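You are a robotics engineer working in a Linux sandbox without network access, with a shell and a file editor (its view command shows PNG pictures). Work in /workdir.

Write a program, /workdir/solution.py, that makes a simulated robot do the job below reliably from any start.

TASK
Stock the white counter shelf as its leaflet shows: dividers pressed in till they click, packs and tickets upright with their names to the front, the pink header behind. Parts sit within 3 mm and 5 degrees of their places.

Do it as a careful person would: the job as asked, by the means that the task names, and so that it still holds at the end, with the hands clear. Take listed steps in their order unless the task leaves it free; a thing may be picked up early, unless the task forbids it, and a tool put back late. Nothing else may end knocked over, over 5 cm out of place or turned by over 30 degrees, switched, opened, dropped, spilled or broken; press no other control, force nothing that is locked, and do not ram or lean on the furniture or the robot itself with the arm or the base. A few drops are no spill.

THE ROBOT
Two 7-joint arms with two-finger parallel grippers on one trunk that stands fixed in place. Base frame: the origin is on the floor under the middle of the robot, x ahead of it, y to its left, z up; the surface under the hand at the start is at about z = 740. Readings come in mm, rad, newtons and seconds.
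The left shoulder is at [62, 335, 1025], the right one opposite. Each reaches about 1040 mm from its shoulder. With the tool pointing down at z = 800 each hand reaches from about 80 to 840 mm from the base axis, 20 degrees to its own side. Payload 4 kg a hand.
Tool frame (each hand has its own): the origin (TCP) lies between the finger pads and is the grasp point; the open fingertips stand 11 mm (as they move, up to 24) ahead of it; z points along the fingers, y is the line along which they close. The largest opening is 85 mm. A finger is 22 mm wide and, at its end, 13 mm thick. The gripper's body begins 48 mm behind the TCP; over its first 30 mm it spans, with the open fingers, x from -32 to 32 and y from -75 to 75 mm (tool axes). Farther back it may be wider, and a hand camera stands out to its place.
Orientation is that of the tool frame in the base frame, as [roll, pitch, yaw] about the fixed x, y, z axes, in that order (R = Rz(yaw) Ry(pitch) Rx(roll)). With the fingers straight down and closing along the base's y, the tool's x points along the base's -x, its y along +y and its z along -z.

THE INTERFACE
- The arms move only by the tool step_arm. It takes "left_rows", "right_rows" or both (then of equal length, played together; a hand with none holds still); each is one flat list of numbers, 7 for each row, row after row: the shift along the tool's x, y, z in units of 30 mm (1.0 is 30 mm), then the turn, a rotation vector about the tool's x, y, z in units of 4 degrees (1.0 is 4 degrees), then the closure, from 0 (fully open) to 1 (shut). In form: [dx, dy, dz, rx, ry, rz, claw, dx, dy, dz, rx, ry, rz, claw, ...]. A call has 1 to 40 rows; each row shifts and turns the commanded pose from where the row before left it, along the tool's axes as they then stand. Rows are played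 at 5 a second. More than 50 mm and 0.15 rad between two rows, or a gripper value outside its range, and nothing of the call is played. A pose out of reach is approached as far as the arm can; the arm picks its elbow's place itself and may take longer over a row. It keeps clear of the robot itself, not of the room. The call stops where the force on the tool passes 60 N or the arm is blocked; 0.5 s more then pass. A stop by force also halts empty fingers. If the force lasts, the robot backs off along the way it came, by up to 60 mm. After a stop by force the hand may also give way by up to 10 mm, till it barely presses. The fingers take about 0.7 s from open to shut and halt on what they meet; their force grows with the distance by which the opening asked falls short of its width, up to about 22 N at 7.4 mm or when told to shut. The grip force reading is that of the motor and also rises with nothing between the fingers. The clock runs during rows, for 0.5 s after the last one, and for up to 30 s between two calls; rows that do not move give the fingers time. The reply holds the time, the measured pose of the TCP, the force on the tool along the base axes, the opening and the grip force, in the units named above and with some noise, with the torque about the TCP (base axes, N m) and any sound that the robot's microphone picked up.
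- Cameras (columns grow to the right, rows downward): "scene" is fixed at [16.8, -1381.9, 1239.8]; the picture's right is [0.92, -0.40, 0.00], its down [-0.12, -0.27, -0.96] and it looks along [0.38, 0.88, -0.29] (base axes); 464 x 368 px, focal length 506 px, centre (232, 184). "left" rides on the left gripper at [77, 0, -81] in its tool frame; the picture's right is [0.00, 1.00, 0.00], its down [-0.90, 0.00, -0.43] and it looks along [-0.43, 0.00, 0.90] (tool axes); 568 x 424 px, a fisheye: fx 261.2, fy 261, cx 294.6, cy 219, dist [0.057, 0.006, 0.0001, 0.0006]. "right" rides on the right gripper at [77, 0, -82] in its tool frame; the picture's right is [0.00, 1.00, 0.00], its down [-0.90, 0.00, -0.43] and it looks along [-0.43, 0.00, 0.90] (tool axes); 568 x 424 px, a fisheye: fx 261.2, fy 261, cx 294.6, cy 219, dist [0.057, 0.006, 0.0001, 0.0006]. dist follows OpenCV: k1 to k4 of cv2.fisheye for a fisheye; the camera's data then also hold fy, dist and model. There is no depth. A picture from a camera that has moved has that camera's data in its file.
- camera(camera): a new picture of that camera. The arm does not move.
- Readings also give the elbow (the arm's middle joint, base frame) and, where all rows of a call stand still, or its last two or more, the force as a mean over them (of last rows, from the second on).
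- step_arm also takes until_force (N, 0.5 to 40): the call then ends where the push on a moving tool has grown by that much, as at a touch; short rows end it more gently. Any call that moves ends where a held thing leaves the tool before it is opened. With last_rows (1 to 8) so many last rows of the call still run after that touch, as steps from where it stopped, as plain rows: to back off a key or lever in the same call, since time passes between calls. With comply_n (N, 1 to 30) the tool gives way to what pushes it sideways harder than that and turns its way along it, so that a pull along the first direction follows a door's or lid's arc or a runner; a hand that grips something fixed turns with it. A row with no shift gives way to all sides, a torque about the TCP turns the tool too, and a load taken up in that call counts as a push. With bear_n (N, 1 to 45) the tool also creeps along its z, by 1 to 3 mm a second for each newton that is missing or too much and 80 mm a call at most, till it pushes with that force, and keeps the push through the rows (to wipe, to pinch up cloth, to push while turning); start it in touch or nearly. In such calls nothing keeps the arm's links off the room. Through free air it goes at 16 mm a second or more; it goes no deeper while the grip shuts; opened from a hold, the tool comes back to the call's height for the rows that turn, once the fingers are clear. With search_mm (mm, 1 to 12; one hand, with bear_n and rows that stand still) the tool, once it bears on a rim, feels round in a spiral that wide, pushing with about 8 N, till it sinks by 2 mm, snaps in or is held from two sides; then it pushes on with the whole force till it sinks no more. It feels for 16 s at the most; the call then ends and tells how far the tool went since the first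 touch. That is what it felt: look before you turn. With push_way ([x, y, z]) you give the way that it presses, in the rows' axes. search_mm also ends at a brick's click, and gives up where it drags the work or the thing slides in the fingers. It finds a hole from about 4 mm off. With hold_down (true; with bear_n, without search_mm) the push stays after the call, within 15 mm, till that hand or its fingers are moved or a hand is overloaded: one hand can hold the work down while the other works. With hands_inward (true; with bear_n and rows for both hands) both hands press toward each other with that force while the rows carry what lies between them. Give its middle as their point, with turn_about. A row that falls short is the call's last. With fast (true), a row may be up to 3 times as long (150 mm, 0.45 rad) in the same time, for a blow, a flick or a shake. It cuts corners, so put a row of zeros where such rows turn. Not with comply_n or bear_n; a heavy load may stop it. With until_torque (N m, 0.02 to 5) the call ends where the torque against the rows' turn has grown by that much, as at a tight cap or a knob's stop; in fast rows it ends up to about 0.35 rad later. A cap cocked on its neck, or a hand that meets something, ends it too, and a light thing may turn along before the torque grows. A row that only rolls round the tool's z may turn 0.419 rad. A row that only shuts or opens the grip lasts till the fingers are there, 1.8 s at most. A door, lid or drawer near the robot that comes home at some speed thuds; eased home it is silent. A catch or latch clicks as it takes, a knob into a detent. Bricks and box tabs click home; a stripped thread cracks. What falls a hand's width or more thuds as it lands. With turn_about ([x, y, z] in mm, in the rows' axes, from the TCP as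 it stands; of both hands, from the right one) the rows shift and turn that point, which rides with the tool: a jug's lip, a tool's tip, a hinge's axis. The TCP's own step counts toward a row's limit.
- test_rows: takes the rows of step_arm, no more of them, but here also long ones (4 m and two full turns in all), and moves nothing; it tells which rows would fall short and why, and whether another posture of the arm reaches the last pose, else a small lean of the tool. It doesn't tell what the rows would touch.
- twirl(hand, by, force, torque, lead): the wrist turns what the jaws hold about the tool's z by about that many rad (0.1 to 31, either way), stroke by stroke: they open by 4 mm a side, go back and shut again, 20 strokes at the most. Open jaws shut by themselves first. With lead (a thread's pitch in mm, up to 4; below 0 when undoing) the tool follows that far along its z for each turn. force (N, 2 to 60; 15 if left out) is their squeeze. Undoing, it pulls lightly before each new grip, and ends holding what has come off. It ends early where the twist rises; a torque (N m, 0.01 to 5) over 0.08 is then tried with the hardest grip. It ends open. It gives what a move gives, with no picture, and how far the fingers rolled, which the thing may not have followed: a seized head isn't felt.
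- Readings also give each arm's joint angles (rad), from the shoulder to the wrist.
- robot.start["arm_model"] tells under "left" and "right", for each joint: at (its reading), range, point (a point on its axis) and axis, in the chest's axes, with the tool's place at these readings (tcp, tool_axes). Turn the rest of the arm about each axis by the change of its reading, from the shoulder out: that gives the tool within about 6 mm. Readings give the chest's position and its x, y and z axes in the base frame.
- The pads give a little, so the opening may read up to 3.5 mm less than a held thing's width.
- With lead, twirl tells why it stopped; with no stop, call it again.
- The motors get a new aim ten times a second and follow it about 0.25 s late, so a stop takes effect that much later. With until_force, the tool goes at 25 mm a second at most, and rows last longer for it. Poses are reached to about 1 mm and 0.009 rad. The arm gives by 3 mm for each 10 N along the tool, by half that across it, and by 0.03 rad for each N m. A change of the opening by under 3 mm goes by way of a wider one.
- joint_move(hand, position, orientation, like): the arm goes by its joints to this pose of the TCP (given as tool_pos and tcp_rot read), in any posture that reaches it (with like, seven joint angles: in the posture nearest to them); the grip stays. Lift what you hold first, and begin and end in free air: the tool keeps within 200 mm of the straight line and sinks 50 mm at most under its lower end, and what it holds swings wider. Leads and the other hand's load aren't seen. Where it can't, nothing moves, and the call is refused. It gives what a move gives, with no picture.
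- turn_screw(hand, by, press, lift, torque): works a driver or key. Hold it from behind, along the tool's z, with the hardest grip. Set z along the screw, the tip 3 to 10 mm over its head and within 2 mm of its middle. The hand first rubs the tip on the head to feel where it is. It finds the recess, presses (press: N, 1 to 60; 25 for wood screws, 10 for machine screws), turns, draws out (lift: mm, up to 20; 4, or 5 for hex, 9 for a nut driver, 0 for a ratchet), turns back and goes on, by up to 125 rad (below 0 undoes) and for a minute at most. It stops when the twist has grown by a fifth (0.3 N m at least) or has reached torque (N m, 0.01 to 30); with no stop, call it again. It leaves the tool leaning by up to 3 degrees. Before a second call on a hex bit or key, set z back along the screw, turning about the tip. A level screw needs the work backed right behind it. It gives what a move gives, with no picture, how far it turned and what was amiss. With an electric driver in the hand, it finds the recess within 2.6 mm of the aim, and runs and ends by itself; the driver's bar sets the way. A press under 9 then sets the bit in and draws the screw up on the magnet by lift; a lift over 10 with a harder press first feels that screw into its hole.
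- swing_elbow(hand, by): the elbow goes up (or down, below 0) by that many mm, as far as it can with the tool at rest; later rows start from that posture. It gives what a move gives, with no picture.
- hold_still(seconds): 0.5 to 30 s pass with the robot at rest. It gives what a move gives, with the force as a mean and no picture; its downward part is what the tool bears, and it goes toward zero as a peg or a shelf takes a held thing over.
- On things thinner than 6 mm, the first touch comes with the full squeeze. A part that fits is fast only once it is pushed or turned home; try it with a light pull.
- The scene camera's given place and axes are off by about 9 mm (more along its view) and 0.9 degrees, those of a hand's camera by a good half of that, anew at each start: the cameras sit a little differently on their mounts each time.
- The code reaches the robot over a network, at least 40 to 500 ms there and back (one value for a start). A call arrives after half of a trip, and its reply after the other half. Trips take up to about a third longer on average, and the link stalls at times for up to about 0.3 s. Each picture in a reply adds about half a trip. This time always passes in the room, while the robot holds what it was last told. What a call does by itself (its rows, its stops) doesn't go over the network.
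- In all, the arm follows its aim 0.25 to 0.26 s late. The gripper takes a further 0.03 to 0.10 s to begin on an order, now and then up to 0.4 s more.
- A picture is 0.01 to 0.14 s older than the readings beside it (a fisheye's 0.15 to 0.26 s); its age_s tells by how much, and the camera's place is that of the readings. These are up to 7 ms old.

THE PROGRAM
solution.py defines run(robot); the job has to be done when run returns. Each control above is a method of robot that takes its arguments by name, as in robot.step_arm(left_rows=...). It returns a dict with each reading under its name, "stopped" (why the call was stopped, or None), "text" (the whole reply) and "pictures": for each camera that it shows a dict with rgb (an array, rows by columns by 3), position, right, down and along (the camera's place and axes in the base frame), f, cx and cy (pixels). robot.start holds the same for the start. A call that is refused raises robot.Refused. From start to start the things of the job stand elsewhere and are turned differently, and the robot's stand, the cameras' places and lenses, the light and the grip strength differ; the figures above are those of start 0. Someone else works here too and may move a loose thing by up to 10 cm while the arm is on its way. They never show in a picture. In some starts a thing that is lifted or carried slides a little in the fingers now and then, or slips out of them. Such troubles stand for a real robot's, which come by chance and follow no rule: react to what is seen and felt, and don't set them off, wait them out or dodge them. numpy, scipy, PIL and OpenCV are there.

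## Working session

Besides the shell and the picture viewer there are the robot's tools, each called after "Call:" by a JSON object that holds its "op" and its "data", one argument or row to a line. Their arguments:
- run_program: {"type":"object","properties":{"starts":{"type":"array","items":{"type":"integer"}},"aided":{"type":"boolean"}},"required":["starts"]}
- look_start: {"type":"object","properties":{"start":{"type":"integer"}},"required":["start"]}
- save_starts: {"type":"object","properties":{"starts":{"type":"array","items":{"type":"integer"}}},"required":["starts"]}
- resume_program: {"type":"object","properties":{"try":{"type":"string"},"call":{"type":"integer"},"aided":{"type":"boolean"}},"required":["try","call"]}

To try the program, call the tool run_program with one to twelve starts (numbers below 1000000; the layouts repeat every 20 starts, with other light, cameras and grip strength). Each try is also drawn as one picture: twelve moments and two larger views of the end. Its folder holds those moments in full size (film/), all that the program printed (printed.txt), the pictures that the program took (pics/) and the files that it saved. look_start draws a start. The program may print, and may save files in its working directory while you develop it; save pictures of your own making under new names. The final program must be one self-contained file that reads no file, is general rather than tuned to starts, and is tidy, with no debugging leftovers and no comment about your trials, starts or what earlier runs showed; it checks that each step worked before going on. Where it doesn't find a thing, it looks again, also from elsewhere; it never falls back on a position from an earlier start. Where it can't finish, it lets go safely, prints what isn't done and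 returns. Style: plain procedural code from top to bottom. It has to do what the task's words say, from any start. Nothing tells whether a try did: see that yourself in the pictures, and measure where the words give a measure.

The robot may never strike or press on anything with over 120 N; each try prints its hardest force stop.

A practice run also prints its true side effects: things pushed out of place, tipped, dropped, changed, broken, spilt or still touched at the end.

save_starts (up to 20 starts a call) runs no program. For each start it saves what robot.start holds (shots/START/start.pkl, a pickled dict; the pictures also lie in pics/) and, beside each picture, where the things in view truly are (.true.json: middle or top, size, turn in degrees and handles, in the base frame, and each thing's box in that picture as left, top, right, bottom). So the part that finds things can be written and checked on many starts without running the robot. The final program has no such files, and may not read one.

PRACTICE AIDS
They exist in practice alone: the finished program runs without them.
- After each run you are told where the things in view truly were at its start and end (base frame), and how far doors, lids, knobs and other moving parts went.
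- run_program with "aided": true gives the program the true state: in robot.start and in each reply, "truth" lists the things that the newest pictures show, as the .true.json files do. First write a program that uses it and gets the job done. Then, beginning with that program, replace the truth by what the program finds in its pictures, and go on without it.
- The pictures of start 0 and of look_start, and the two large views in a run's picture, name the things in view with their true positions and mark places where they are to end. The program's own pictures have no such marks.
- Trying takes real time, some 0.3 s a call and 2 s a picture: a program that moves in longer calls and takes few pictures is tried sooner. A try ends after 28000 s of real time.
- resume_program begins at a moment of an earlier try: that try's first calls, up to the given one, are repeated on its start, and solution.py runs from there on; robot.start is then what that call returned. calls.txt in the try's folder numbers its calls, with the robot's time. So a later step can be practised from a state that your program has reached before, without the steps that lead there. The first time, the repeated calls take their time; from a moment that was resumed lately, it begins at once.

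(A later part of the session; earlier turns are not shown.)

```bash
cd /workdir; ls; wc -l dev/p*.py; cat build.sh final.sh
```

```text
build.sh
dev
dev_015
dev_016
dev_017
dev_021
dev_022
dev_023
dev_024
dev_025
dev_026
final.sh
pics
runs
shots
solution.py
start0
tools
view
    8 dev/p0_head.py
  251 dev/p1_base.py
  516 dev/p2_see.py
  156 dev/p3_room.py
  347 dev/p4_find.py
  687 dev/p5_job.py
 1965 total
#!/bin/sh
cd /workdir
cat dev/p1_base.py > solution.py; printf '\n\n' >> solution.py
cat dev/p2_see.py dev/p3_room.py dev/p4_find.py dev/p5_job.py $1 dev/rec.py >> solution.py
python -c "import ast;ast.parse(open('solution.py').read())"
#!/bin/sh
cd /workdir
{ cat dev/p0_head.py dev/p1_base.py; printf '\n\n'; cat dev/p2_see.py dev/p3_room.py dev/p4_find.py dev/p5_job.py; } | grep -v '^ *note(' > ${1:-solution.py}
python -c "import ast;ast.parse(open('${1:-solution.py}').read())"
```

```bash
cd /workdir; cat dev/p0_head.py dev/p1_base.py
```

```text
"""Stocks the counter shelf: dividers, packs, tickets and header, in that order.

The hand cameras first find the shelf and the parts. The right hand puts each part in by feel, and the
result is checked by click or by picture. The left hand fetches what the right one cannot reach or
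take. A part that has been moved or has fallen is looked for and taken anew.

Lengths are in mm; poses are 4 x 4 matrices, in the base frame unless said otherwise.
"""
from contextlib import suppress
from functools import lru_cache, partial
from itertools import combinations, product

import numpy as np
import cv2
from scipy.ndimage import gaussian_filter, gaussian_gradient_magnitude
from scipy.spatial.transform import Rotation

inv = np.linalg.inv
norm = np.linalg.norm

FULL_OPENING = 85.0
HANDS = ('right', 'left')
SHOULDER = {'right': np.array([62, -335, 1025]), 'left': np.array([62, 335, 1025])}
WRIST_RANGE = 158.0
USUAL_JOINTS = [0.0, 0.3, -0.3, 1.65, 0.1, 1.25, 2.4]

robot = None
reading = {}
asked_opening = {}
mount = {}
wood_tone = {}
heard = []
wound_up = set()


class Mishap(Exception):
    """A step did not work out; the part has to be looked at anew."""


def shift(x=0.0, y=0.0, z=0.0):
    T = np.eye(4)
    T[:3, 3] = x, y, z
    return T


def turn(axis, degrees):
    T = np.eye(4)
    T[:3, :3] = Rotation.from_euler(axis, degrees, degrees=True).as_matrix()
    return T


def twist(v):
    """The pose given by a shift (mm) and a rotation vector (rad)."""
    T = shift(*v[:3])
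    T[:3, :3] = cv2.Rodrigues(np.array(v[3:6], float))[0]
    return T


def rotvec(T):
    return Rotation.from_matrix(T[:3, :3]).as_rotvec()


def apply(T, points):
    return np.asarray(points, float) @ T[:3, :3].T + T[:3, 3]


def apply_each(poses, points):
    return points @ poses[:, :3, :3].transpose(0, 2, 1) + poses[:, None, :3, 3]


def unit(v):
    return v / (norm(v, axis=-1, keepdims=True) + 1e-9)


def heading(T):
    """The turn about the vertical, in degrees, judged by the pose's y axis."""
    return np.degrees(np.arctan2(-T[..., 0, 1], T[..., 1, 1]))


def tilt(T):
    """How far the pose's z axis stands from upright, in degrees."""
    return np.degrees(np.arccos(np.clip(T[2, 2], -1, 1)))


def upward_axis(T):
    """That axis of the pose, or its opposite, which points upward the most, in the pose's own frame."""
    k = abs(T[2, :3]).argmax()
    return np.eye(3)[k] * np.sign(T[2, k])


def has_fallen(T):
    return upward_axis(T)[2] == 0


def on_its_head(T):
    return upward_axis(T)[2] < 0


def levelled(T):
    """The pose turned on the spot till its upward axis is vertical."""
    up = T[:3, :3] @ upward_axis(T)
    tip = twist(np.r_[0, 0, 0, unit(np.cross(up, [0, 0, 1])) * np.arccos(min(up[2], 1))])
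    return shift(*T[:3, 3]) @ tip @ shift(*-T[:3, 3]) @ T


def apart(A, B):
    """Distance (mm) and angle (degrees) between two poses."""
    return norm(A[:3, 3] - B[:3, 3]), np.degrees(norm(rotvec(inv(A) @ B)))


DOWN, HALF_TURN = turn('y', 180), turn('z', 180)


def pointing_down(x, y, z, yaw):
    return shift(x, y, z) @ turn('z', yaw) @ DOWN


def tool(hand):
    T = shift(*reading[hand + '_tool_pos'])
    T[:3, :3] = Rotation.from_euler('xyz', reading[hand + '_tcp_rot']).as_matrix()
    return T


def opening(hand):
    return reading[hand + '_gripper_width']


def bearing(hand, T):
    return np.degrees(np.arctan2(T[..., 1, 3] - SHOULDER[hand][1], T[..., 0, 3] - SHOULDER[hand][0]))


def wrist_turn(hand, T):
    """How far the wrist stands from the middle of its range, where the camera faces away from the shoulder."""
    return (heading(T) - bearing(hand, T)) % 360 - 180


def wrist(T):
    return T[..., :3, 3] - 309.5 * T[..., :3, 2]


def extension(hand, T):
    return norm(wrist(T) - SHOULDER[hand], axis=-1)


def raised(hand, T, by):
    """The pose lifted, and drawn toward the shoulder as far as the arm needs for that."""
    arm = wrist(T) + [0, 0, by] - SHOULDER[hand]
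    return shift(*unit(arm[:2]) * min(0, np.sqrt(722 ** 2 - arm[2] ** 2) - norm(arm[:2])), by) @ T


def in_reach(hand, T):
    off_the_trunk = wrist(T)[..., 0] > 200
    return (abs(extension(hand, T) - 489) < 233) & (abs(wrist_turn(hand, T)) < WRIST_RANGE) & off_the_trunk


def reaches(hand, *poses):
    return in_reach(hand, np.array(poses)).all()


def stretch(hand, A, B, speed):
    """Poses, one a row, that lead straight from A to B and start and end gently."""
    yaw_a, yaw_b = (bearing(hand, T) + wrist_turn(hand, T) for T in (A, B))
    lean_a, lean_b = turn('z', -yaw_a) @ A, turn('z', -yaw_b) @ B
    lean = rotvec(inv(lean_a) @ lean_b)
    length = max(norm(B[:3, 3] - A[:3, 3]), 320 * (np.radians(abs(yaw_b - yaw_a)) + norm(lean)))
    sizes = np.ones(1)
    while sizes.sum() < length:
        k = np.arange(len(sizes) + 1)
        sizes = np.minimum(speed, np.minimum(6 * 2.0 ** k, 1.5 * 2.0 ** k[::-1]))
    poses = []
    for s in np.cumsum(sizes) / sizes.sum():
        T = turn('z', yaw_a + s * (yaw_b - yaw_a)) @ lean_a @ twist(np.r_[0, 0, 0, s * lean])
        T[:3, 3] = A[:3, 3] + s * (B[:3, 3] - A[:3, 3])
        poses.append(T)
    return poses


def way_through(hand, goals, speed):
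    poses = [tool(hand)]
    for goal in goals:
        poses += stretch(hand, poses[-1], goal, speed)
    return poses[1:]


def rows_through(hand, poses):
    """The rows, as one flat list, that take the tool from where it is through these poses."""
    rows = []
    for A, B in zip([tool(hand)] + poses, poses):
        step = inv(A) @ B
        rows += [*(step[:3, 3] / 30), *(np.degrees(rotvec(step)) / 4), 1 - asked_opening[hand] / FULL_OPENING]
    return [float(value) for value in rows]


def take(reply):
    reading.update(reply)
    heard.append(str(reply.get('heard', '')))
    if 'left the tool' in (reply['stopped'] or ''):
        raise Mishap('the part slipped out of the fingers')
    return not reply['stopped']


def play(hand, poses, **options):
    """Takes the tool through these poses and tells whether nothing stopped it."""
    for i in range(0, len(poses), 39):
        piece = poses[i:i + 39]
        if not take(robot.step_arm(**{hand + '_rows': rows_through(hand, piece + piece[-1:])}, **options)):
            return False
        if np.any(np.greater(apart(tool(hand), piece[-1]), (13, 6))):
            wound_up.add(hand)
            raise Mishap(f'the {hand} hand fell short')
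    return True


def move(hand, *goals, speed=42.0):
    if not play(hand, way_through(hand, goals, speed)):
        raise Mishap(f'the {hand} hand was stopped')


def take_posture(hand, T):
    """Takes the empty hand to a pose in free air, with the arm in the posture that its reach is reckoned for."""
    for rise, fraction in product((0, 80), (0, 0.5, 1)):
        by_way_of = shift(z=rise) @ T @ turn('z', fraction * wrist_turn(hand, T))
        with suppress(robot.Refused):
            take(robot.joint_move(hand=hand, position=by_way_of[:3, 3].tolist(), like=USUAL_JOINTS,
                                  orientation=Rotation.from_matrix(by_way_of[:3, :3]).as_euler('xyz').tolist()))
            break
    move(hand, T)
    wound_up.discard(hand)


def can_move(hand, *goals):
    poses = way_through(hand, goals, 42)
    return 'every row is in reach' in robot.test_rows(**{hand + '_rows': rows_through(hand, poses[::-3][:40][::-1])})['text']


def settle(hand, goal, within=0.8):
    """Takes out what is left of the error after a move, unless something is in the way."""
    for _ in range(4):
        distance, angle = apart(tool(hand), goal)
        resistance = unit((tool(hand) - goal)[:3, 3]) @ reading[hand + '_ft_force']
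        if (distance > within or angle > within / 2) and resistance < 2.5:
            move(hand, goal, speed=6)


def feel(hand, goal, force, speed):
    """Goes toward the goal and tells whether the tool met something; a touch counts when it repeats or clicks."""
    for _ in range(8):
        before = tool(hand)
        if play(hand, way_through(hand, [goal], speed), until_force=force):
            return False
        if apart(before, tool(hand))[0] < 1.2 or 'snap' in heard[-1]:
            break
    return True


def set_opening(hand, width):
    asked_opening[hand] = float(np.clip(width, 0, FULL_OPENING))
    with suppress(Mishap):
        play(hand, [tool(hand)])
```

```bash
cd /workdir; cat dev/p2_see.py
```

```text
# Shapes. A box is its lowest and its highest corner. The shelf's frame lies on the table under the
# middle of its lanes, a part's frame in its middle; x is the width, y points to the back, z up.

TABLE = 740.0
LANES = {'white': -144.0, 'yellow': -48.0, 'blue': 48.0, 'black': 144.0}
CORNERS = np.array([[x, y, z] for x in (0, 1) for y in (0, 1) for z in (0, 1)])


def box(x0, x1, y0, y1, z0, z1):
    return np.array([[x0, y0, z0], [x1, y1, z1]], float)


def centred(*size):
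    return np.outer([-0.5, 0.5], size)


def grown(b, by):
    return b + np.outer([-1, 1], np.ones(3) * by)


def corners(b):
    return b[0] + CORNERS * (b[1] - b[0])


def lattice(b, step):
    """Points that fill a box up to its faces."""
    axes = [np.linspace(low, high, int(np.ceil((high - low) / step)) + 1) for low, high in b.T]
    return np.stack(np.meshgrid(*axes), -1).reshape(-1, 3)


def frame_of(b, step):
    """Points along a box's twelve edges."""
    points = lattice(b, step)
    return points[(np.isclose(points, b[0]) | np.isclose(points, b[1])).sum(1) >= 2]


def pillow():
    """Points on a pack: a box with round edges and slightly bulging sides."""
    half, radius = np.array([37.3, 21.6, 35.7]), 9.5
    p = np.sin(lattice(centred(2, 2, 2), 0.17) * np.pi / 2)
    p = p[abs(p).max(1) > 0.999] * half
    core = np.clip(p, radius - half, half - radius)
    p = core + radius * unit(p - core)
    return p * (1 - (p / half) ** 2 @ [[0, 0.035, 0], [0.04, 0, 0], [0, 0.075, 0]])


def blade():
    arc = np.radians(np.arange(0, 91, 18))
    side = np.r_[[[59, -18]], np.c_[48 + 11 * np.cos(arc), 15 + 11 * np.sin(arc)]]
    return np.array([[x, sign * y, z] for x in (-1.5, 1.5) for sign in (-1, 1) for y, z in side])


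SHELF_WALLS = [box(-196, 196, -80.5, 73.5, 0, 10), box(-196, 196, -66.5, -62.5, 0, 28),
               box(-196, -192, -66.5, 62.5, 0, 60), box(192, 196, -66.5, 62.5, 0, 60),
               box(-196, 196, 62.5, 73.5, 0, 75), box(-93.7, 93.7, 62.5, 73.5, 0, 91)]
SHELF_WALLS += [box(u - 31.4, u + 31.4, -79.9, -70.1, 0, 22) for u in LANES.values()]
SHELF_SLOTS = [box(-91.2, 91.2, 64.8, 71.2, 75, 91)]
SHELF_SLOTS += [box(u - 28.8, u + 28.8, -77.3, -72.7, 11, 22) for u in LANES.values()]
SHELF_BOXES = SHELF_WALLS + [box(-192, 192, -62.5, 62.5, 0, 20)]

SIZE = {'divider': (12, 123, 52), 'pack': (84, 44, 71.5), 'ticket': (56, 3, 36), 'header': (180, 4, 62)}
PIECES = {'divider': [blade(), corners(box(-6, 6, -61.5, 61.5, -26, -18))],
          'pack': [pillow()],
          'ticket': [corners(centred(*SIZE['ticket']))],
          'header': [corners(centred(*SIZE['header']))],
          'shelf': [corners(b) for b in SHELF_BOXES]}
BOXES = {kind: [np.array([p.min(0), p.max(0)]) for p in pieces] for kind, pieces in PIECES.items()}
BOXES.update({'pack': [centred(*SIZE['pack'])], 'table': [box(-2000, 2000, -2000, 2000, -50, 0)],
              'leaflet': [box(-210, 210, -3, 6, z, z + 39) for z in range(0, 310, 39)],
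              'ticket rack': [box(-31.5, 31.5, -5, 5, -26, -6), box(-52, 52, -18, 18, -26, -18)],
              'header rack': [box(-93, 93, -5.5, 5.5, -39, -15), box(-106, 106, -18, 18, -39, -31)]})
CORE = {'divider': (5, 120, 52), 'pack': (72, 41, 68), 'ticket': (56, 3, 36), 'header': (180, 4, 62),
        'shelf': (392, 150, 56)}
STRIPE = np.array([[-34, -15.6, 34.7], [34, -15.6, 34.7], [34, -9.8, 35.7], [-34, -9.8, 35.7]])
CHANCE = np.random.default_rng(0)
SEEDS = 9000


def fingertip(width):
    """How far the fingertips stand ahead of the TCP at this opening."""
    return 24.3 - 57 * (1 - np.sqrt(1 - ((width / 2 - 6) / 57) ** 2))


def gripper_boxes(width):
    """Boxes in the tool frame that hold the fingers, their links and the gripper's body."""
    w, tip = width / 2, fingertip(width)
    side = [box(-11, 11, w, w + 13, tip - 20, tip), box(-11, 11, w, w + 16, tip - 40, tip - 20),
            box(-14, 14, w, w + 32, tip - 58, tip - 40), box(-20, 20, 0.6 * w, w + 10, tip - 75, tip - 45),
            box(-20, 20, 12, 72, -100, tip - 66)]
    return side + [b[::-1] * [0, -1, 0] + b * [1, 0, 1] for b in side] + [box(-38, 38, -45, 45, -150, -72)]


# Pictures. Colours are told apart by log(R/G), log(G/B) and log brightness, all taken against the
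# table's wood; each shade has a middle and a spread.

SHADES = [('wood', (0, 0, 0), (0.06, 0.08, 0.45)), ('wood', (0.12, 0.12, -0.8), (0.06, 0.1, 0.45)),
          ('white', (-0.22, -0.35, 0.55), (0.08, 0.08, 0.35)), ('white', (-0.2, -0.32, -0.02), (0.08, 0.08, 0.22)),
          ('black', (-0.2, -0.32, -0.88), (0.1, 0.1, 0.32)), ('black', (-0.07, -0.12, -1.25), (0.08, 0.11, 0.33)),
          ('blue', (-0.66, -0.63, 0.15), (0.14, 0.09, 0.5)), ('yellow', (-0.1, 0.38, 0.2), (0.05, 0.14, 0.5)),
          ('pink', (0.55, -0.62, 0.1), (0.22, 0.13, 0.5)), ('teal', (-0.7, -0.28, -0.1), (0.2, 0.07, 0.5)),
          ('orange', (0.2, 0.03, 0.25), (0.06, 0.1, 0.35)), ('ochre', (0.04, 0.39, 0.05), (0.04, 0.12, 0.4))]
GREYS = ['white', 'black']
STRIPES = {'white': 'orange', 'yellow': 'ochre', 'blue': 'white', 'black': 'teal'}


def tones(picture):
    r, g, b = np.log(cv2.GaussianBlur(picture['rgb'].astype(np.float32), (0, 0), 0.6) + 6).transpose(2, 0, 1)
    return np.dstack([r - g, g - b, (r + g + b) / 3])


def look(hand):
    picture = robot.camera(camera=hand)['pictures'][hand]
    pose = shift(*picture['position'])
    pose[:3, :3] = Rotation.from_matrix(np.c_[picture['right'], picture['down'], picture['along']]).as_matrix()
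    tone = tones(picture)
    view = {'hand': hand, 'pose': pose, 'picture': picture, 'tones': tone, 'tool': tool(hand), 'opening': opening(hand)}
    if hand not in wood_tone:
        wood_tone[hand] = np.median(tone[(abs(tone[..., :2] - [0.28, 0.42]) < [0.2, 0.24]).all(2)], 0)
    odds = {}
    for colour, middle, spread in SHADES:
        distance = (((tone - np.float32(wood_tone[hand] + middle)) / np.float32(spread)) ** 2).sum(2)
        odds[colour] = odds.get(colour, 0) + (1 + distance / 6) ** -5
    total = sum(odds.values())
    view['shares'] = {colour: (255 * odd / total).astype(np.uint8) for colour, odd in odds.items()}
    return view


def share(view, colours):
    """For each pixel, how likely it is to be of one of these colours."""
    return sum(view['shares'][colour].astype(np.float32) for colour in set(colours)) / 255


def eye(view):
    return view['pose'] @ mount[view['hand']]


def project(view, points, camera=None):
    picture = view['picture']
    p = apply(inv(eye(view) if camera is None else camera), points)
    r = np.hypot(p[..., 0], p[..., 1]) + 1e-9
    angle = np.arctan2(r, p[..., 2])
    scale = angle * np.polyval([*picture['dist'][::-1], 1], angle ** 2) / r
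    return p[..., :2] * scale[..., None] * [picture['f'], picture['fy']] + [picture['cx'] - 0.5, picture['cy'] - 0.5]


def sample(image, pixels, mode=cv2.INTER_LINEAR):
    return cv2.remap(image, pixels.astype(np.float32), None, mode)


def crosses(points, origins, boxes):
    """Which of the segments from the points to the origins pass through a box."""
    way = origins - points + 1e-9
    hit = np.zeros(way.shape[:-1], bool)
    for low, high in boxes:
        a, b = (low - points) / way, (high - points) / way
        enter, leave = np.minimum(a, b).max(-1), np.maximum(a, b).min(-1)
        hit |= (leave > np.maximum(enter, 0)) & (enter < 1)
    return hit


def hidden(points, origin, pose, boxes, margin):
    return crosses(apply(inv(pose), points), apply(inv(pose), origin), [grown(b, margin) for b in boxes])


def cover(mask, view, pose, boxes):
    """Clears the pixels of the mask in which these boxes appear."""
    for b in boxes:
        pixels = project(view, apply(pose, frame_of(b, 25)))
        cv2.fillConvexPoly(mask, cv2.convexHull(np.round(pixels).astype(np.int32)), 0)


def clear_pixels(view):
    """A mask of the pixels that show neither the gripper nor the dark rim of the lens."""
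    if 'clear' not in view:
        picture = view['picture']
        mask = np.zeros(picture['rgb'].shape[:2], np.uint8)
        cv2.circle(mask, (round(picture['cx']), round(picture['cy'])), round(1.12 * picture['f']), 1, -1)
        cover(mask, view, view['tool'], gripper_boxes(view['opening']))
        view['clear'] = cv2.erode(mask, np.ones((5, 5), np.uint8), borderValue=0)
    return view['clear']


# Fitting shapes to the edges in pictures.

def along_ring(ring, step):
    """Points along a closed chain of corners, each with the chain's direction there."""
    ways = np.roll(ring, -1, 0) - ring
    lengths = norm(ways, axis=1) + 1e-9
    ends = np.cumsum(lengths)
    s = np.arange(step / 2, ends[-1], step)
    k = np.searchsorted(ends, s)
    ways = ways[k] / lengths[k, None]
    return ring[k] + (s - ends[k] + lengths[k])[:, None] * ways, ways


def outline(kind, origin, step):
    """Points on a shape's outline as seen from the origin, with the shape to their left."""
    found = []
    for i, piece in enumerate(PIECES[kind]):
        rays = piece - origin
        ahead = (rays / norm(rays, axis=1, keepdims=True)).mean(0)
        first = np.cross(ahead, np.eye(3)[abs(ahead).argmin()])
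        flat = rays @ np.c_[first, np.cross(ahead, first)] / (rays @ ahead).clip(1e-3)[:, None]
        hull = cv2.convexHull(flat.astype(np.float32), clockwise=True, returnPoints=False)[:, 0]
        points, ways = along_ring(piece[hull], step)
        outward = np.cross(points - origin, ways)
        beside = points + 0.7 * outward / (norm(outward, axis=1, keepdims=True) + 1e-9)
        free = ~crosses(origin + 9 * (beside - origin), origin, BOXES[kind][:i] + BOXES[kind][i + 1:])
        found.append((points[free], ways[free]))
    return tuple(np.concatenate(a) for a in zip(*found))


def shelf_rims(origin):
    """Points on those upper edges of the shelf that show from the origin, with the top face to their left."""
    rims = [along_ring(corners(b)[[3, 7, 5, 1]], 5) for b in SHELF_SLOTS]
    for b in SHELF_WALLS:
        points, ways = along_ring(corners(b)[[1, 5, 7, 3]], 5)
        beside = points + np.cross(ways, [0, 0, 1]) - [0, 0, 0.5]
        free = ~crosses(beside, beside + 0.01, SHELF_BOXES)
        rims.append((points[free], ways[free]))
    points, ways = (np.concatenate(a) for a in zip(*rims))
    shown = ~crosses(points, origin, [grown(b, -0.25) for b in SHELF_BOXES])
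    return points[shown], ways[shown]


def find_edges(view, image, pose, points, ways, reach):
    """Looks across each predicted edge point for the picture's edge; in a one-channel image, for a rising one.

    Gives the points for which one was found, their edge pixels, the directions across them, and how
    many points were in view."""
    pixels = project(view, apply(pose, points))
    along = project(view, apply(pose, points + ways)) - pixels
    along /= norm(along, axis=1, keepdims=True) + 1e-9
    across = along[:, ::-1] * [1, -1]
    steps = np.arange(-4 * reach - 2, 4 * reach + 3) / 4
    lines = pixels[:, None] + steps[:, None] * across[:, None]
    if not len(lines):
        return points, pixels, across, 0
    values = sum(sample(image, lines + k * along[:, None], cv2.INTER_CUBIC) for k in (-1, 0, 1)) / 3
    change = values[:, 4:] - values[:, :-4]
    strength = change if image.ndim == 2 else norm(change, axis=2) / np.sqrt(3)
    k = strength[:, 1:-1].argmax(1) + 1
    before, peak, after = (strength[np.arange(len(k)), k + i] for i in (-1, 0, 1))
    offset = steps[k + 2] + 0.125 * (before - after) / (before - 2 * peak + after - 1e-9)
    seen = sample(clear_pixels(view), lines, cv2.INTER_NEAREST).all(1)
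    found = seen & (peak > 4) & (peak > before) & (peak >= after)
    return points[found], (pixels + offset[:, None] * across)[found], across[found], seen.sum()


def solve(errors, start, give, scale):
    """Robust least squares; give tells how far each unknown may be expected to lie from zero."""
    x, free = np.array(start, float), np.flatnonzero(give)
    prior = (0.7 / np.asarray(give, float)[free]) ** 2
    for _ in range(4):
        e = errors(x)
        J = np.array([(errors(x + 1e-5 * d) - e) / 1e-5 for d in np.eye(len(x))[free]]).T
        weighted = J.T / (1 + (e / scale) ** 2)
        x[free] -= np.linalg.solve(weighted @ J + np.diag(prior), weighted @ e + prior * x[free])
    return x, errors(x)


def edge_errors(matches, pose, mounted=None):
    return np.concatenate([((project(view, apply(pose, points), mounted if mounted is None else view['pose'] @ mounted) - pixels)
                            * across).sum(1) for view, points, pixels, across, _ in matches])


def in_the_way(view, points, others):
    """Which of the points lie behind one of the other things, or next to its outline."""
    origin = eye(view)[:3, 3]
    blocked = np.zeros(len(points), bool)
    for other in others:
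        if norm(other['pose'][:2, 3] - points[:, :2], axis=1).min(initial=1e9) < 320:
            blocked |= hidden(points + 2 * unit(origin - points), origin, other['pose'], BOXES[other['kind']], 1.0)
    return blocked


def fit_shelf(views, guess, others=(), calibrate=False, doubt=30.0):
    """Fits the shelf's pose, known to within doubt, to one hand's views; with calibrate, also how that camera sits.

    The outline against the wood gives the rough fit, the rims the fine one."""
    hand, x = views[0]['hand'], np.zeros(12)
    mounted = mount[hand]
    give = np.r_[np.multiply([1, 1, 0, 0, 0, 0.004], doubt), np.multiply([3, 3, 5, 0.007, 0.007, 0.007], calibrate)]
    for reach in (20, 10, 5) * (calibrate or doubt > 5) + (3, 3, 2, 1.5):
        pose, matches = guess @ twist(x), []
        for view in views:
            origin = apply(inv(pose), eye(view)[:3, 3])
            if reach > 3:
                points, ways = outline('shelf', origin, 4)
                image = -20 * share(view, ['wood'])
            else:
                points, ways = shelf_rims(origin)
                image = view['picture']['rgb'][..., 2].astype(np.float32)
            shown = ~in_the_way(view, apply(pose, points), others)
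            matches.append((view, *find_edges(view, image, pose, points[shown], ways[shown], reach)))
        if sum(len(match[1]) for match in matches) < 30:
            return guess, 0.0
        x, e = solve(lambda x: edge_errors(matches, guess @ twist(x), mounted @ twist(x[6:])), x, give, 0.25 * reach)
        mount[hand] = mounted @ twist(x[6:])
        for view in views * calibrate:
            view.pop('clear', None)
    return guess @ twist(x), (abs(e) < 1).sum() / sum(match[-1] for match in matches)


def colours_of(part):
    """The colours that a part's body may show in the light or in the shade, its own first; a ticket's back is grey."""
    own = list(LANES) if part['colour'] == 'mixed' else [part['colour']]
    own += ['ochre'] * ('yellow' in own)
    return own + [grey for grey in GREYS if part['kind'] in ('divider', 'ticket') and grey not in own]


def likeness(view, colours):
    """As share; but in front of the shelf, white tells nothing of a part whose own colour is another."""
    beside = np.ones(view['picture']['rgb'].shape[:2], np.uint8)
    if 'white' in colours[1:]:
        cover(beside, view, shelf['pose'], SHELF_BOXES)
    return share(view, colours) - share(view, ['white']) * (1 - beside)


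def crease(kind, origin):
    """Points on the edge where a card's face meets its top; it lies close to the outline and is easily taken for it."""
    half = np.divide(SIZE[kind], 2)
    edge = lattice(box(-1, 1, 1, 1, 1, 1) * half * [1, np.sign(origin[1]), 1], 2.5)
    shown = np.full(len(edge), origin[2] > half[2] and abs(origin[1]) > 0.2 * norm(origin))
    return edge[shown], np.tile([1.0, 0, 0], (shown.sum(), 1))


def fit_part(part, views, guess, give, others=(), within=12, about=None):
    """Fits a part's outline to the views, from within so many pixels: first to its colour, then to edges of any kind.

    Give is its freedom along and about the base's axes, or those of about. Gives the pose and the share of
    the outline that lies on an edge."""
    about = shift(*guess[:3, 3]) if about is None else about
    x, rest = np.zeros(6), inv(about) @ guess
    stripe = [STRIPES[part['colour']]] if part['kind'] == 'pack' else []
    for reach in [reach for reach in (12, 7, 4.5, 4, 3, 2, 1.5) if reach <= within]:
        pose, matches = about @ twist(x) @ rest, []
        for view in views:
            origin = apply(inv(pose), eye(view)[:3, 3])
            contours = [(*outline(part['kind'], origin, 2.5), colours_of(part) + stripe)]
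            if stripe and unit(origin - STRIPE[0])[2] > 0.4:
                contours.append((*along_ring(STRIPE, 1.5), stripe))
            if within <= 2:
                contours.append((*crease(part['kind'], origin), None))
            for points, ways, colours in contours:
                shown = ~in_the_way(view, apply(pose, points), others)
                image = 20 * likeness(view, colours) if reach > 4 else view['picture']['rgb'].astype(np.float32)
                matches.append((view, *find_edges(view, image, pose, points[shown], ways[shown], reach)))
        if sum(len(match[1]) for match in matches) < 12:
            return guess, 0.0
        x, e = solve(lambda x: edge_errors(matches, about @ twist(x) @ rest), x, give, 0.3 * reach)
    return about @ twist(x) @ rest, (abs(e) < 1).sum() / sum(match[-1] for match in matches)


# Searching by colour. A pose scores by how much more of the colour lies inside its outline than around it.

def colour_maps(colours, views, others):
    """For each view where these colours are, and which pixels count: not those of known things of such colour."""
    maps = []
    for view in views:
        counts = clear_pixels(view).copy()
        for other in others:
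            if other['colour'] in (colours[:1] if other['kind'] == 'shelf' else colours + ['mixed']):
                cover(counts, view, other['pose'], [grown(b, 1.5) for b in BOXES[other['kind']]])
        maps.append((view, np.dstack([likeness(view, colours) * counts, counts])))
    return maps


def edge_maps(maps):
    """The same kind of maps, of how sharply the pictures change."""
    edges = []
    for view, image in maps:
        counts = cv2.erode(image[..., 1], np.ones((7, 7)))
        slope = gaussian_gradient_magnitude(view['tones'][..., 2], 1.1)
        edges.append((view, np.dstack([np.minimum(slope / 0.03, 1) * counts, counts])))
    return edges


def mean_colour(maps, poses, points, half=None):
    """The colour's mean at these points for each pose, and in how many views they show.

    With half, the points lie on the edges of a box of that half size, and only its outline counts."""
    placed, total = apply_each(poses, points), np.zeros((len(poses), 2))
    for view, image in maps:
        values = sample(image, project(view, placed))
        if half is not None:
            origin = np.einsum('nij,ni->nj', poses[:, :3, :3], eye(view)[:3, 3] - poses[:, :3, 3])
            facing = np.isclose(abs(points), half) & (np.sign(points) * origin[:, None] > half)
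            values *= (facing.sum(2) == 1)[..., None]
        total += values.mean(1)
    return total[:, 0] / (total[:, 1] + 1e-6), total[:, 1]


def contrast(maps, kind, poses):
    core = centred(*CORE[kind])
    step = max(CORE[kind]) / 4
    inside, shown = mean_colour(maps, poses, lattice(core * 0.88, step))
    around, _ = mean_colour(maps, poses, frame_of(grown(core, 5), step), core[1] + 5)
    return (inside - around) * np.minimum(1, shown / min(2.0, 0.7 * len(maps)))


def climb(scoring, pose, loose, spreads):
    """Moves a pose over the table while its score grows; if loose, also up and down and out of level. Gives score and pose."""
    for spread in spreads:
        for _ in range(3):
            steps = CHANCE.normal(size=(81, 6)) * spread * np.array([1, 1, loose, loose / 40, loose / 40, 1 / 40])
            steps[0] = 0
            tries = np.tile(pose, (len(steps), 1, 1))
            tries[:, :3, 3] += steps[:, :3]
            tries[:, :3, :3] = Rotation.from_rotvec(steps[:, 3:]).as_matrix() @ pose[:3, :3]
            scores = scoring(tries)
            pose = tries[scores.argmax()]
            if scores.max() < scores[0] + 0.02:
                break
    return scores.max(), pose


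def search(kind, maps, spots, rests, loose=False, count=4):
    """The best matching poses, with their scores, among these ways to rest on these spots."""
    seeds = []
    for height in {round(rest[2, 3], 1) for rest in rests}:
        centres = np.array([shift(x, y, z + height) for x, y, z in spots])
        colour, shown = mean_colour(maps, centres, corners(centred(2, 2, 2)))
        around, _ = mean_colour(maps, centres, frame_of(centred(1.4, 1.4, 0) * max(CORE[kind]), max(CORE[kind]) / 2))
        likely = np.argsort((around / 2 - colour) * np.minimum(1, shown / min(2.0, 0.7 * len(maps))))[:SEEDS // len(rests)]
        seeds += [centres[likely] @ shift(z=-height) @ rest for rest in rests if round(rest[2, 3], 1) == height]
    seeds = np.concatenate(seeds)
    scoring = partial(contrast, maps, kind)
    scores, found = scoring(seeds), []
    for _ in range(count):
        pose = seeds[scores.argmax()]
        scores[(norm(seeds[:, :3, 3] - pose[:3, 3], axis=1) < 20) & (abs(seeds[:, :3, :3] * pose[:3, :3]).sum(1).min(1) > 0.8)] = -1
        lengthwise = np.array([shift(*np.eye(3)[np.argmax(CORE[kind])] * step) for step in range(-60, 61, 4)])
        slid = climb(scoring, pose, loose, (5, 3.5))[1] @ lengthwise
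        found.append(climb(scoring, slid[scoring(slid).argmax()], loose, (2.5, 1.5, 1)))
    return sorted(found, key=lambda item: -item[0])


def stripe_scores(part, views, poses):
    """How much more of its stripe's colour a pack has on the stripe than beside it, in each of these similar poses."""
    above = [view for view in views if unit(apply(inv(poses[0]), eye(view)[:3, 3]) - STRIPE[0])[2] > 0.25]
    maps = colour_maps([STRIPES[part['colour']]], above, [])
    line = lattice(box(-30, 30, -14, -11.5, 35.3, 35.3), 2.5)
    return mean_colour(maps, poses, line)[0] - mean_colour(maps, poses @ shift(y=8), line)[0]


# Print. The upper part of a front face is sampled on a grid, given in fractions of the part's size.

FACE = np.dstack(np.broadcast_arrays(np.linspace(-0.43, 0.43, 49), -0.5, np.linspace(0.42, -0.14, 21)[:, None]))


def showing(part, pose, views):
    """The views that show a part's front in this pose, the best first."""
    points, found = apply(pose, FACE[::4, ::6].reshape(-1, 3) * CORE[part['kind']]), []
    for view in views:
        origin = apply(inv(pose), eye(view)[:3, 3])
        clear = sample(clear_pixels(view), project(view, points[None]), cv2.INTER_NEAREST)[0] > 0
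        if unit(origin)[1] < -0.2 and (clear & ~in_the_way(view, points, [other for other in parts if other is not part])).mean() > 0.85:
            found.append((origin[1] / norm(origin) ** 3, view))
    return [view for _, view in sorted(found, key=lambda item: item[0])]


def face_tones(kind, view, poses):
    points = apply_each(poses, FACE.reshape(-1, 3) * CORE[kind])
    return sample(view['tones'], project(view, points)).reshape(-1, *FACE.shape)


def lettering(tone):
    return gaussian_filter(tone[..., 2], 1.2, axes=(-2, -1)) - gaussian_filter(tone[..., 2], 6, axes=(-2, -1))


def print_match(part, pose, views, unseen=0.0):
    """How well the print that a part shows about this pose agrees with the print that it showed at first.

    A faint pattern counts for little. The header has the same print on its back."""
    sides = [pose, pose @ HALF_TURN][:1 + (part['kind'] == 'header')]
    seen = [lettering(face_tones(part['kind'], view, side[None])[0]) for side in sides for view in showing(part, side, views)]
    known = lettering(part['face'])[2:-2, 2:-2]
    return max((cv2.matchTemplate(letters, known, cv2.TM_CCOEFF_NORMED).max() * min(1, 2 * letters.std() / known.std())
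                for letters in seen), default=unseen)


def barcode_score(part, views, pose):
    """How clearly a label stands out from the wrapper low on a pack's back, where its barcode is; from 0 to 1."""
    back, scores = pose @ turn('x', 180), []
    for view in showing(part, back, views)[:2]:
        band = face_tones('pack', view, back[None])[0, 4:10].mean(0)
        scores.append(min(norm(band[13:36].mean(0) - beside.mean(0)) for beside in (band[2:7], band[42:47])))
    return min(1, 3 * np.mean(scores or 0))


def print_scores(part, views, poses):
    """As print_match, but at exactly these poses, and as the mean of views that all show the face."""
    seen = lettering(np.array([face_tones(part['kind'], view, poses) for view in views])).reshape(len(views), len(poses), -1)
    return (unit(seen) @ unit(lettering(part['face']).ravel())).mean(0)


def search_print(part, views, anchor):
    """The likeliest poses of a ticket that stands or leans near the anchor, found by its print in each view.

    One view tells the line of sight; along it, the ticket is put on each height that can bear it there."""
    grid = np.dstack(np.broadcast_arrays(np.arange(-130, 131), 0, np.arange(65, -66, -1)[:, None]))
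    hits, poses = [], []
    for view, angle, lean in product(views, range(-30, 31, 15), range(-75, 46, 15)):
        plane, origin = anchor @ turn('z', angle) @ turn('x', lean), eye(view)[:3, 3]
        if unit(apply(inv(plane), origin))[1] < -0.25:
            pixels = project(view, apply(plane, grid))
            scores = cv2.matchTemplate(lettering(sample(view['tones'], pixels)), lettering(part['face']), cv2.TM_CCOEFF_NORMED)
            coloured = cv2.blur(sample(view['shares'][part['colour']] * clear_pixels(view), pixels), FACE.shape[1::-1], anchor=(0, 0))
            _, score, _, (column, row) = cv2.minMaxLoc(scores * (coloured[:scores.shape[0], :scores.shape[1]] > 70))
            hits.append((score, origin, plane @ shift(*grid[row, column] - FACE[0, 0] * CORE['ticket'])))
    for (_, origin, pose), height in product(sorted(hits, key=lambda hit: -hit[0])[:3], (0, 10.5, 21)):
        sight = apply(pose, FACE.mean((0, 1)) * CORE['ticket']) - origin
        poses.append(shift(*sight * (TABLE + height - bottom('ticket', pose)) / sight[2]) @ pose)
    note('print hits', np.array(sorted([hit[0] for hit in hits])[::-1][:5]))
    return poses
```

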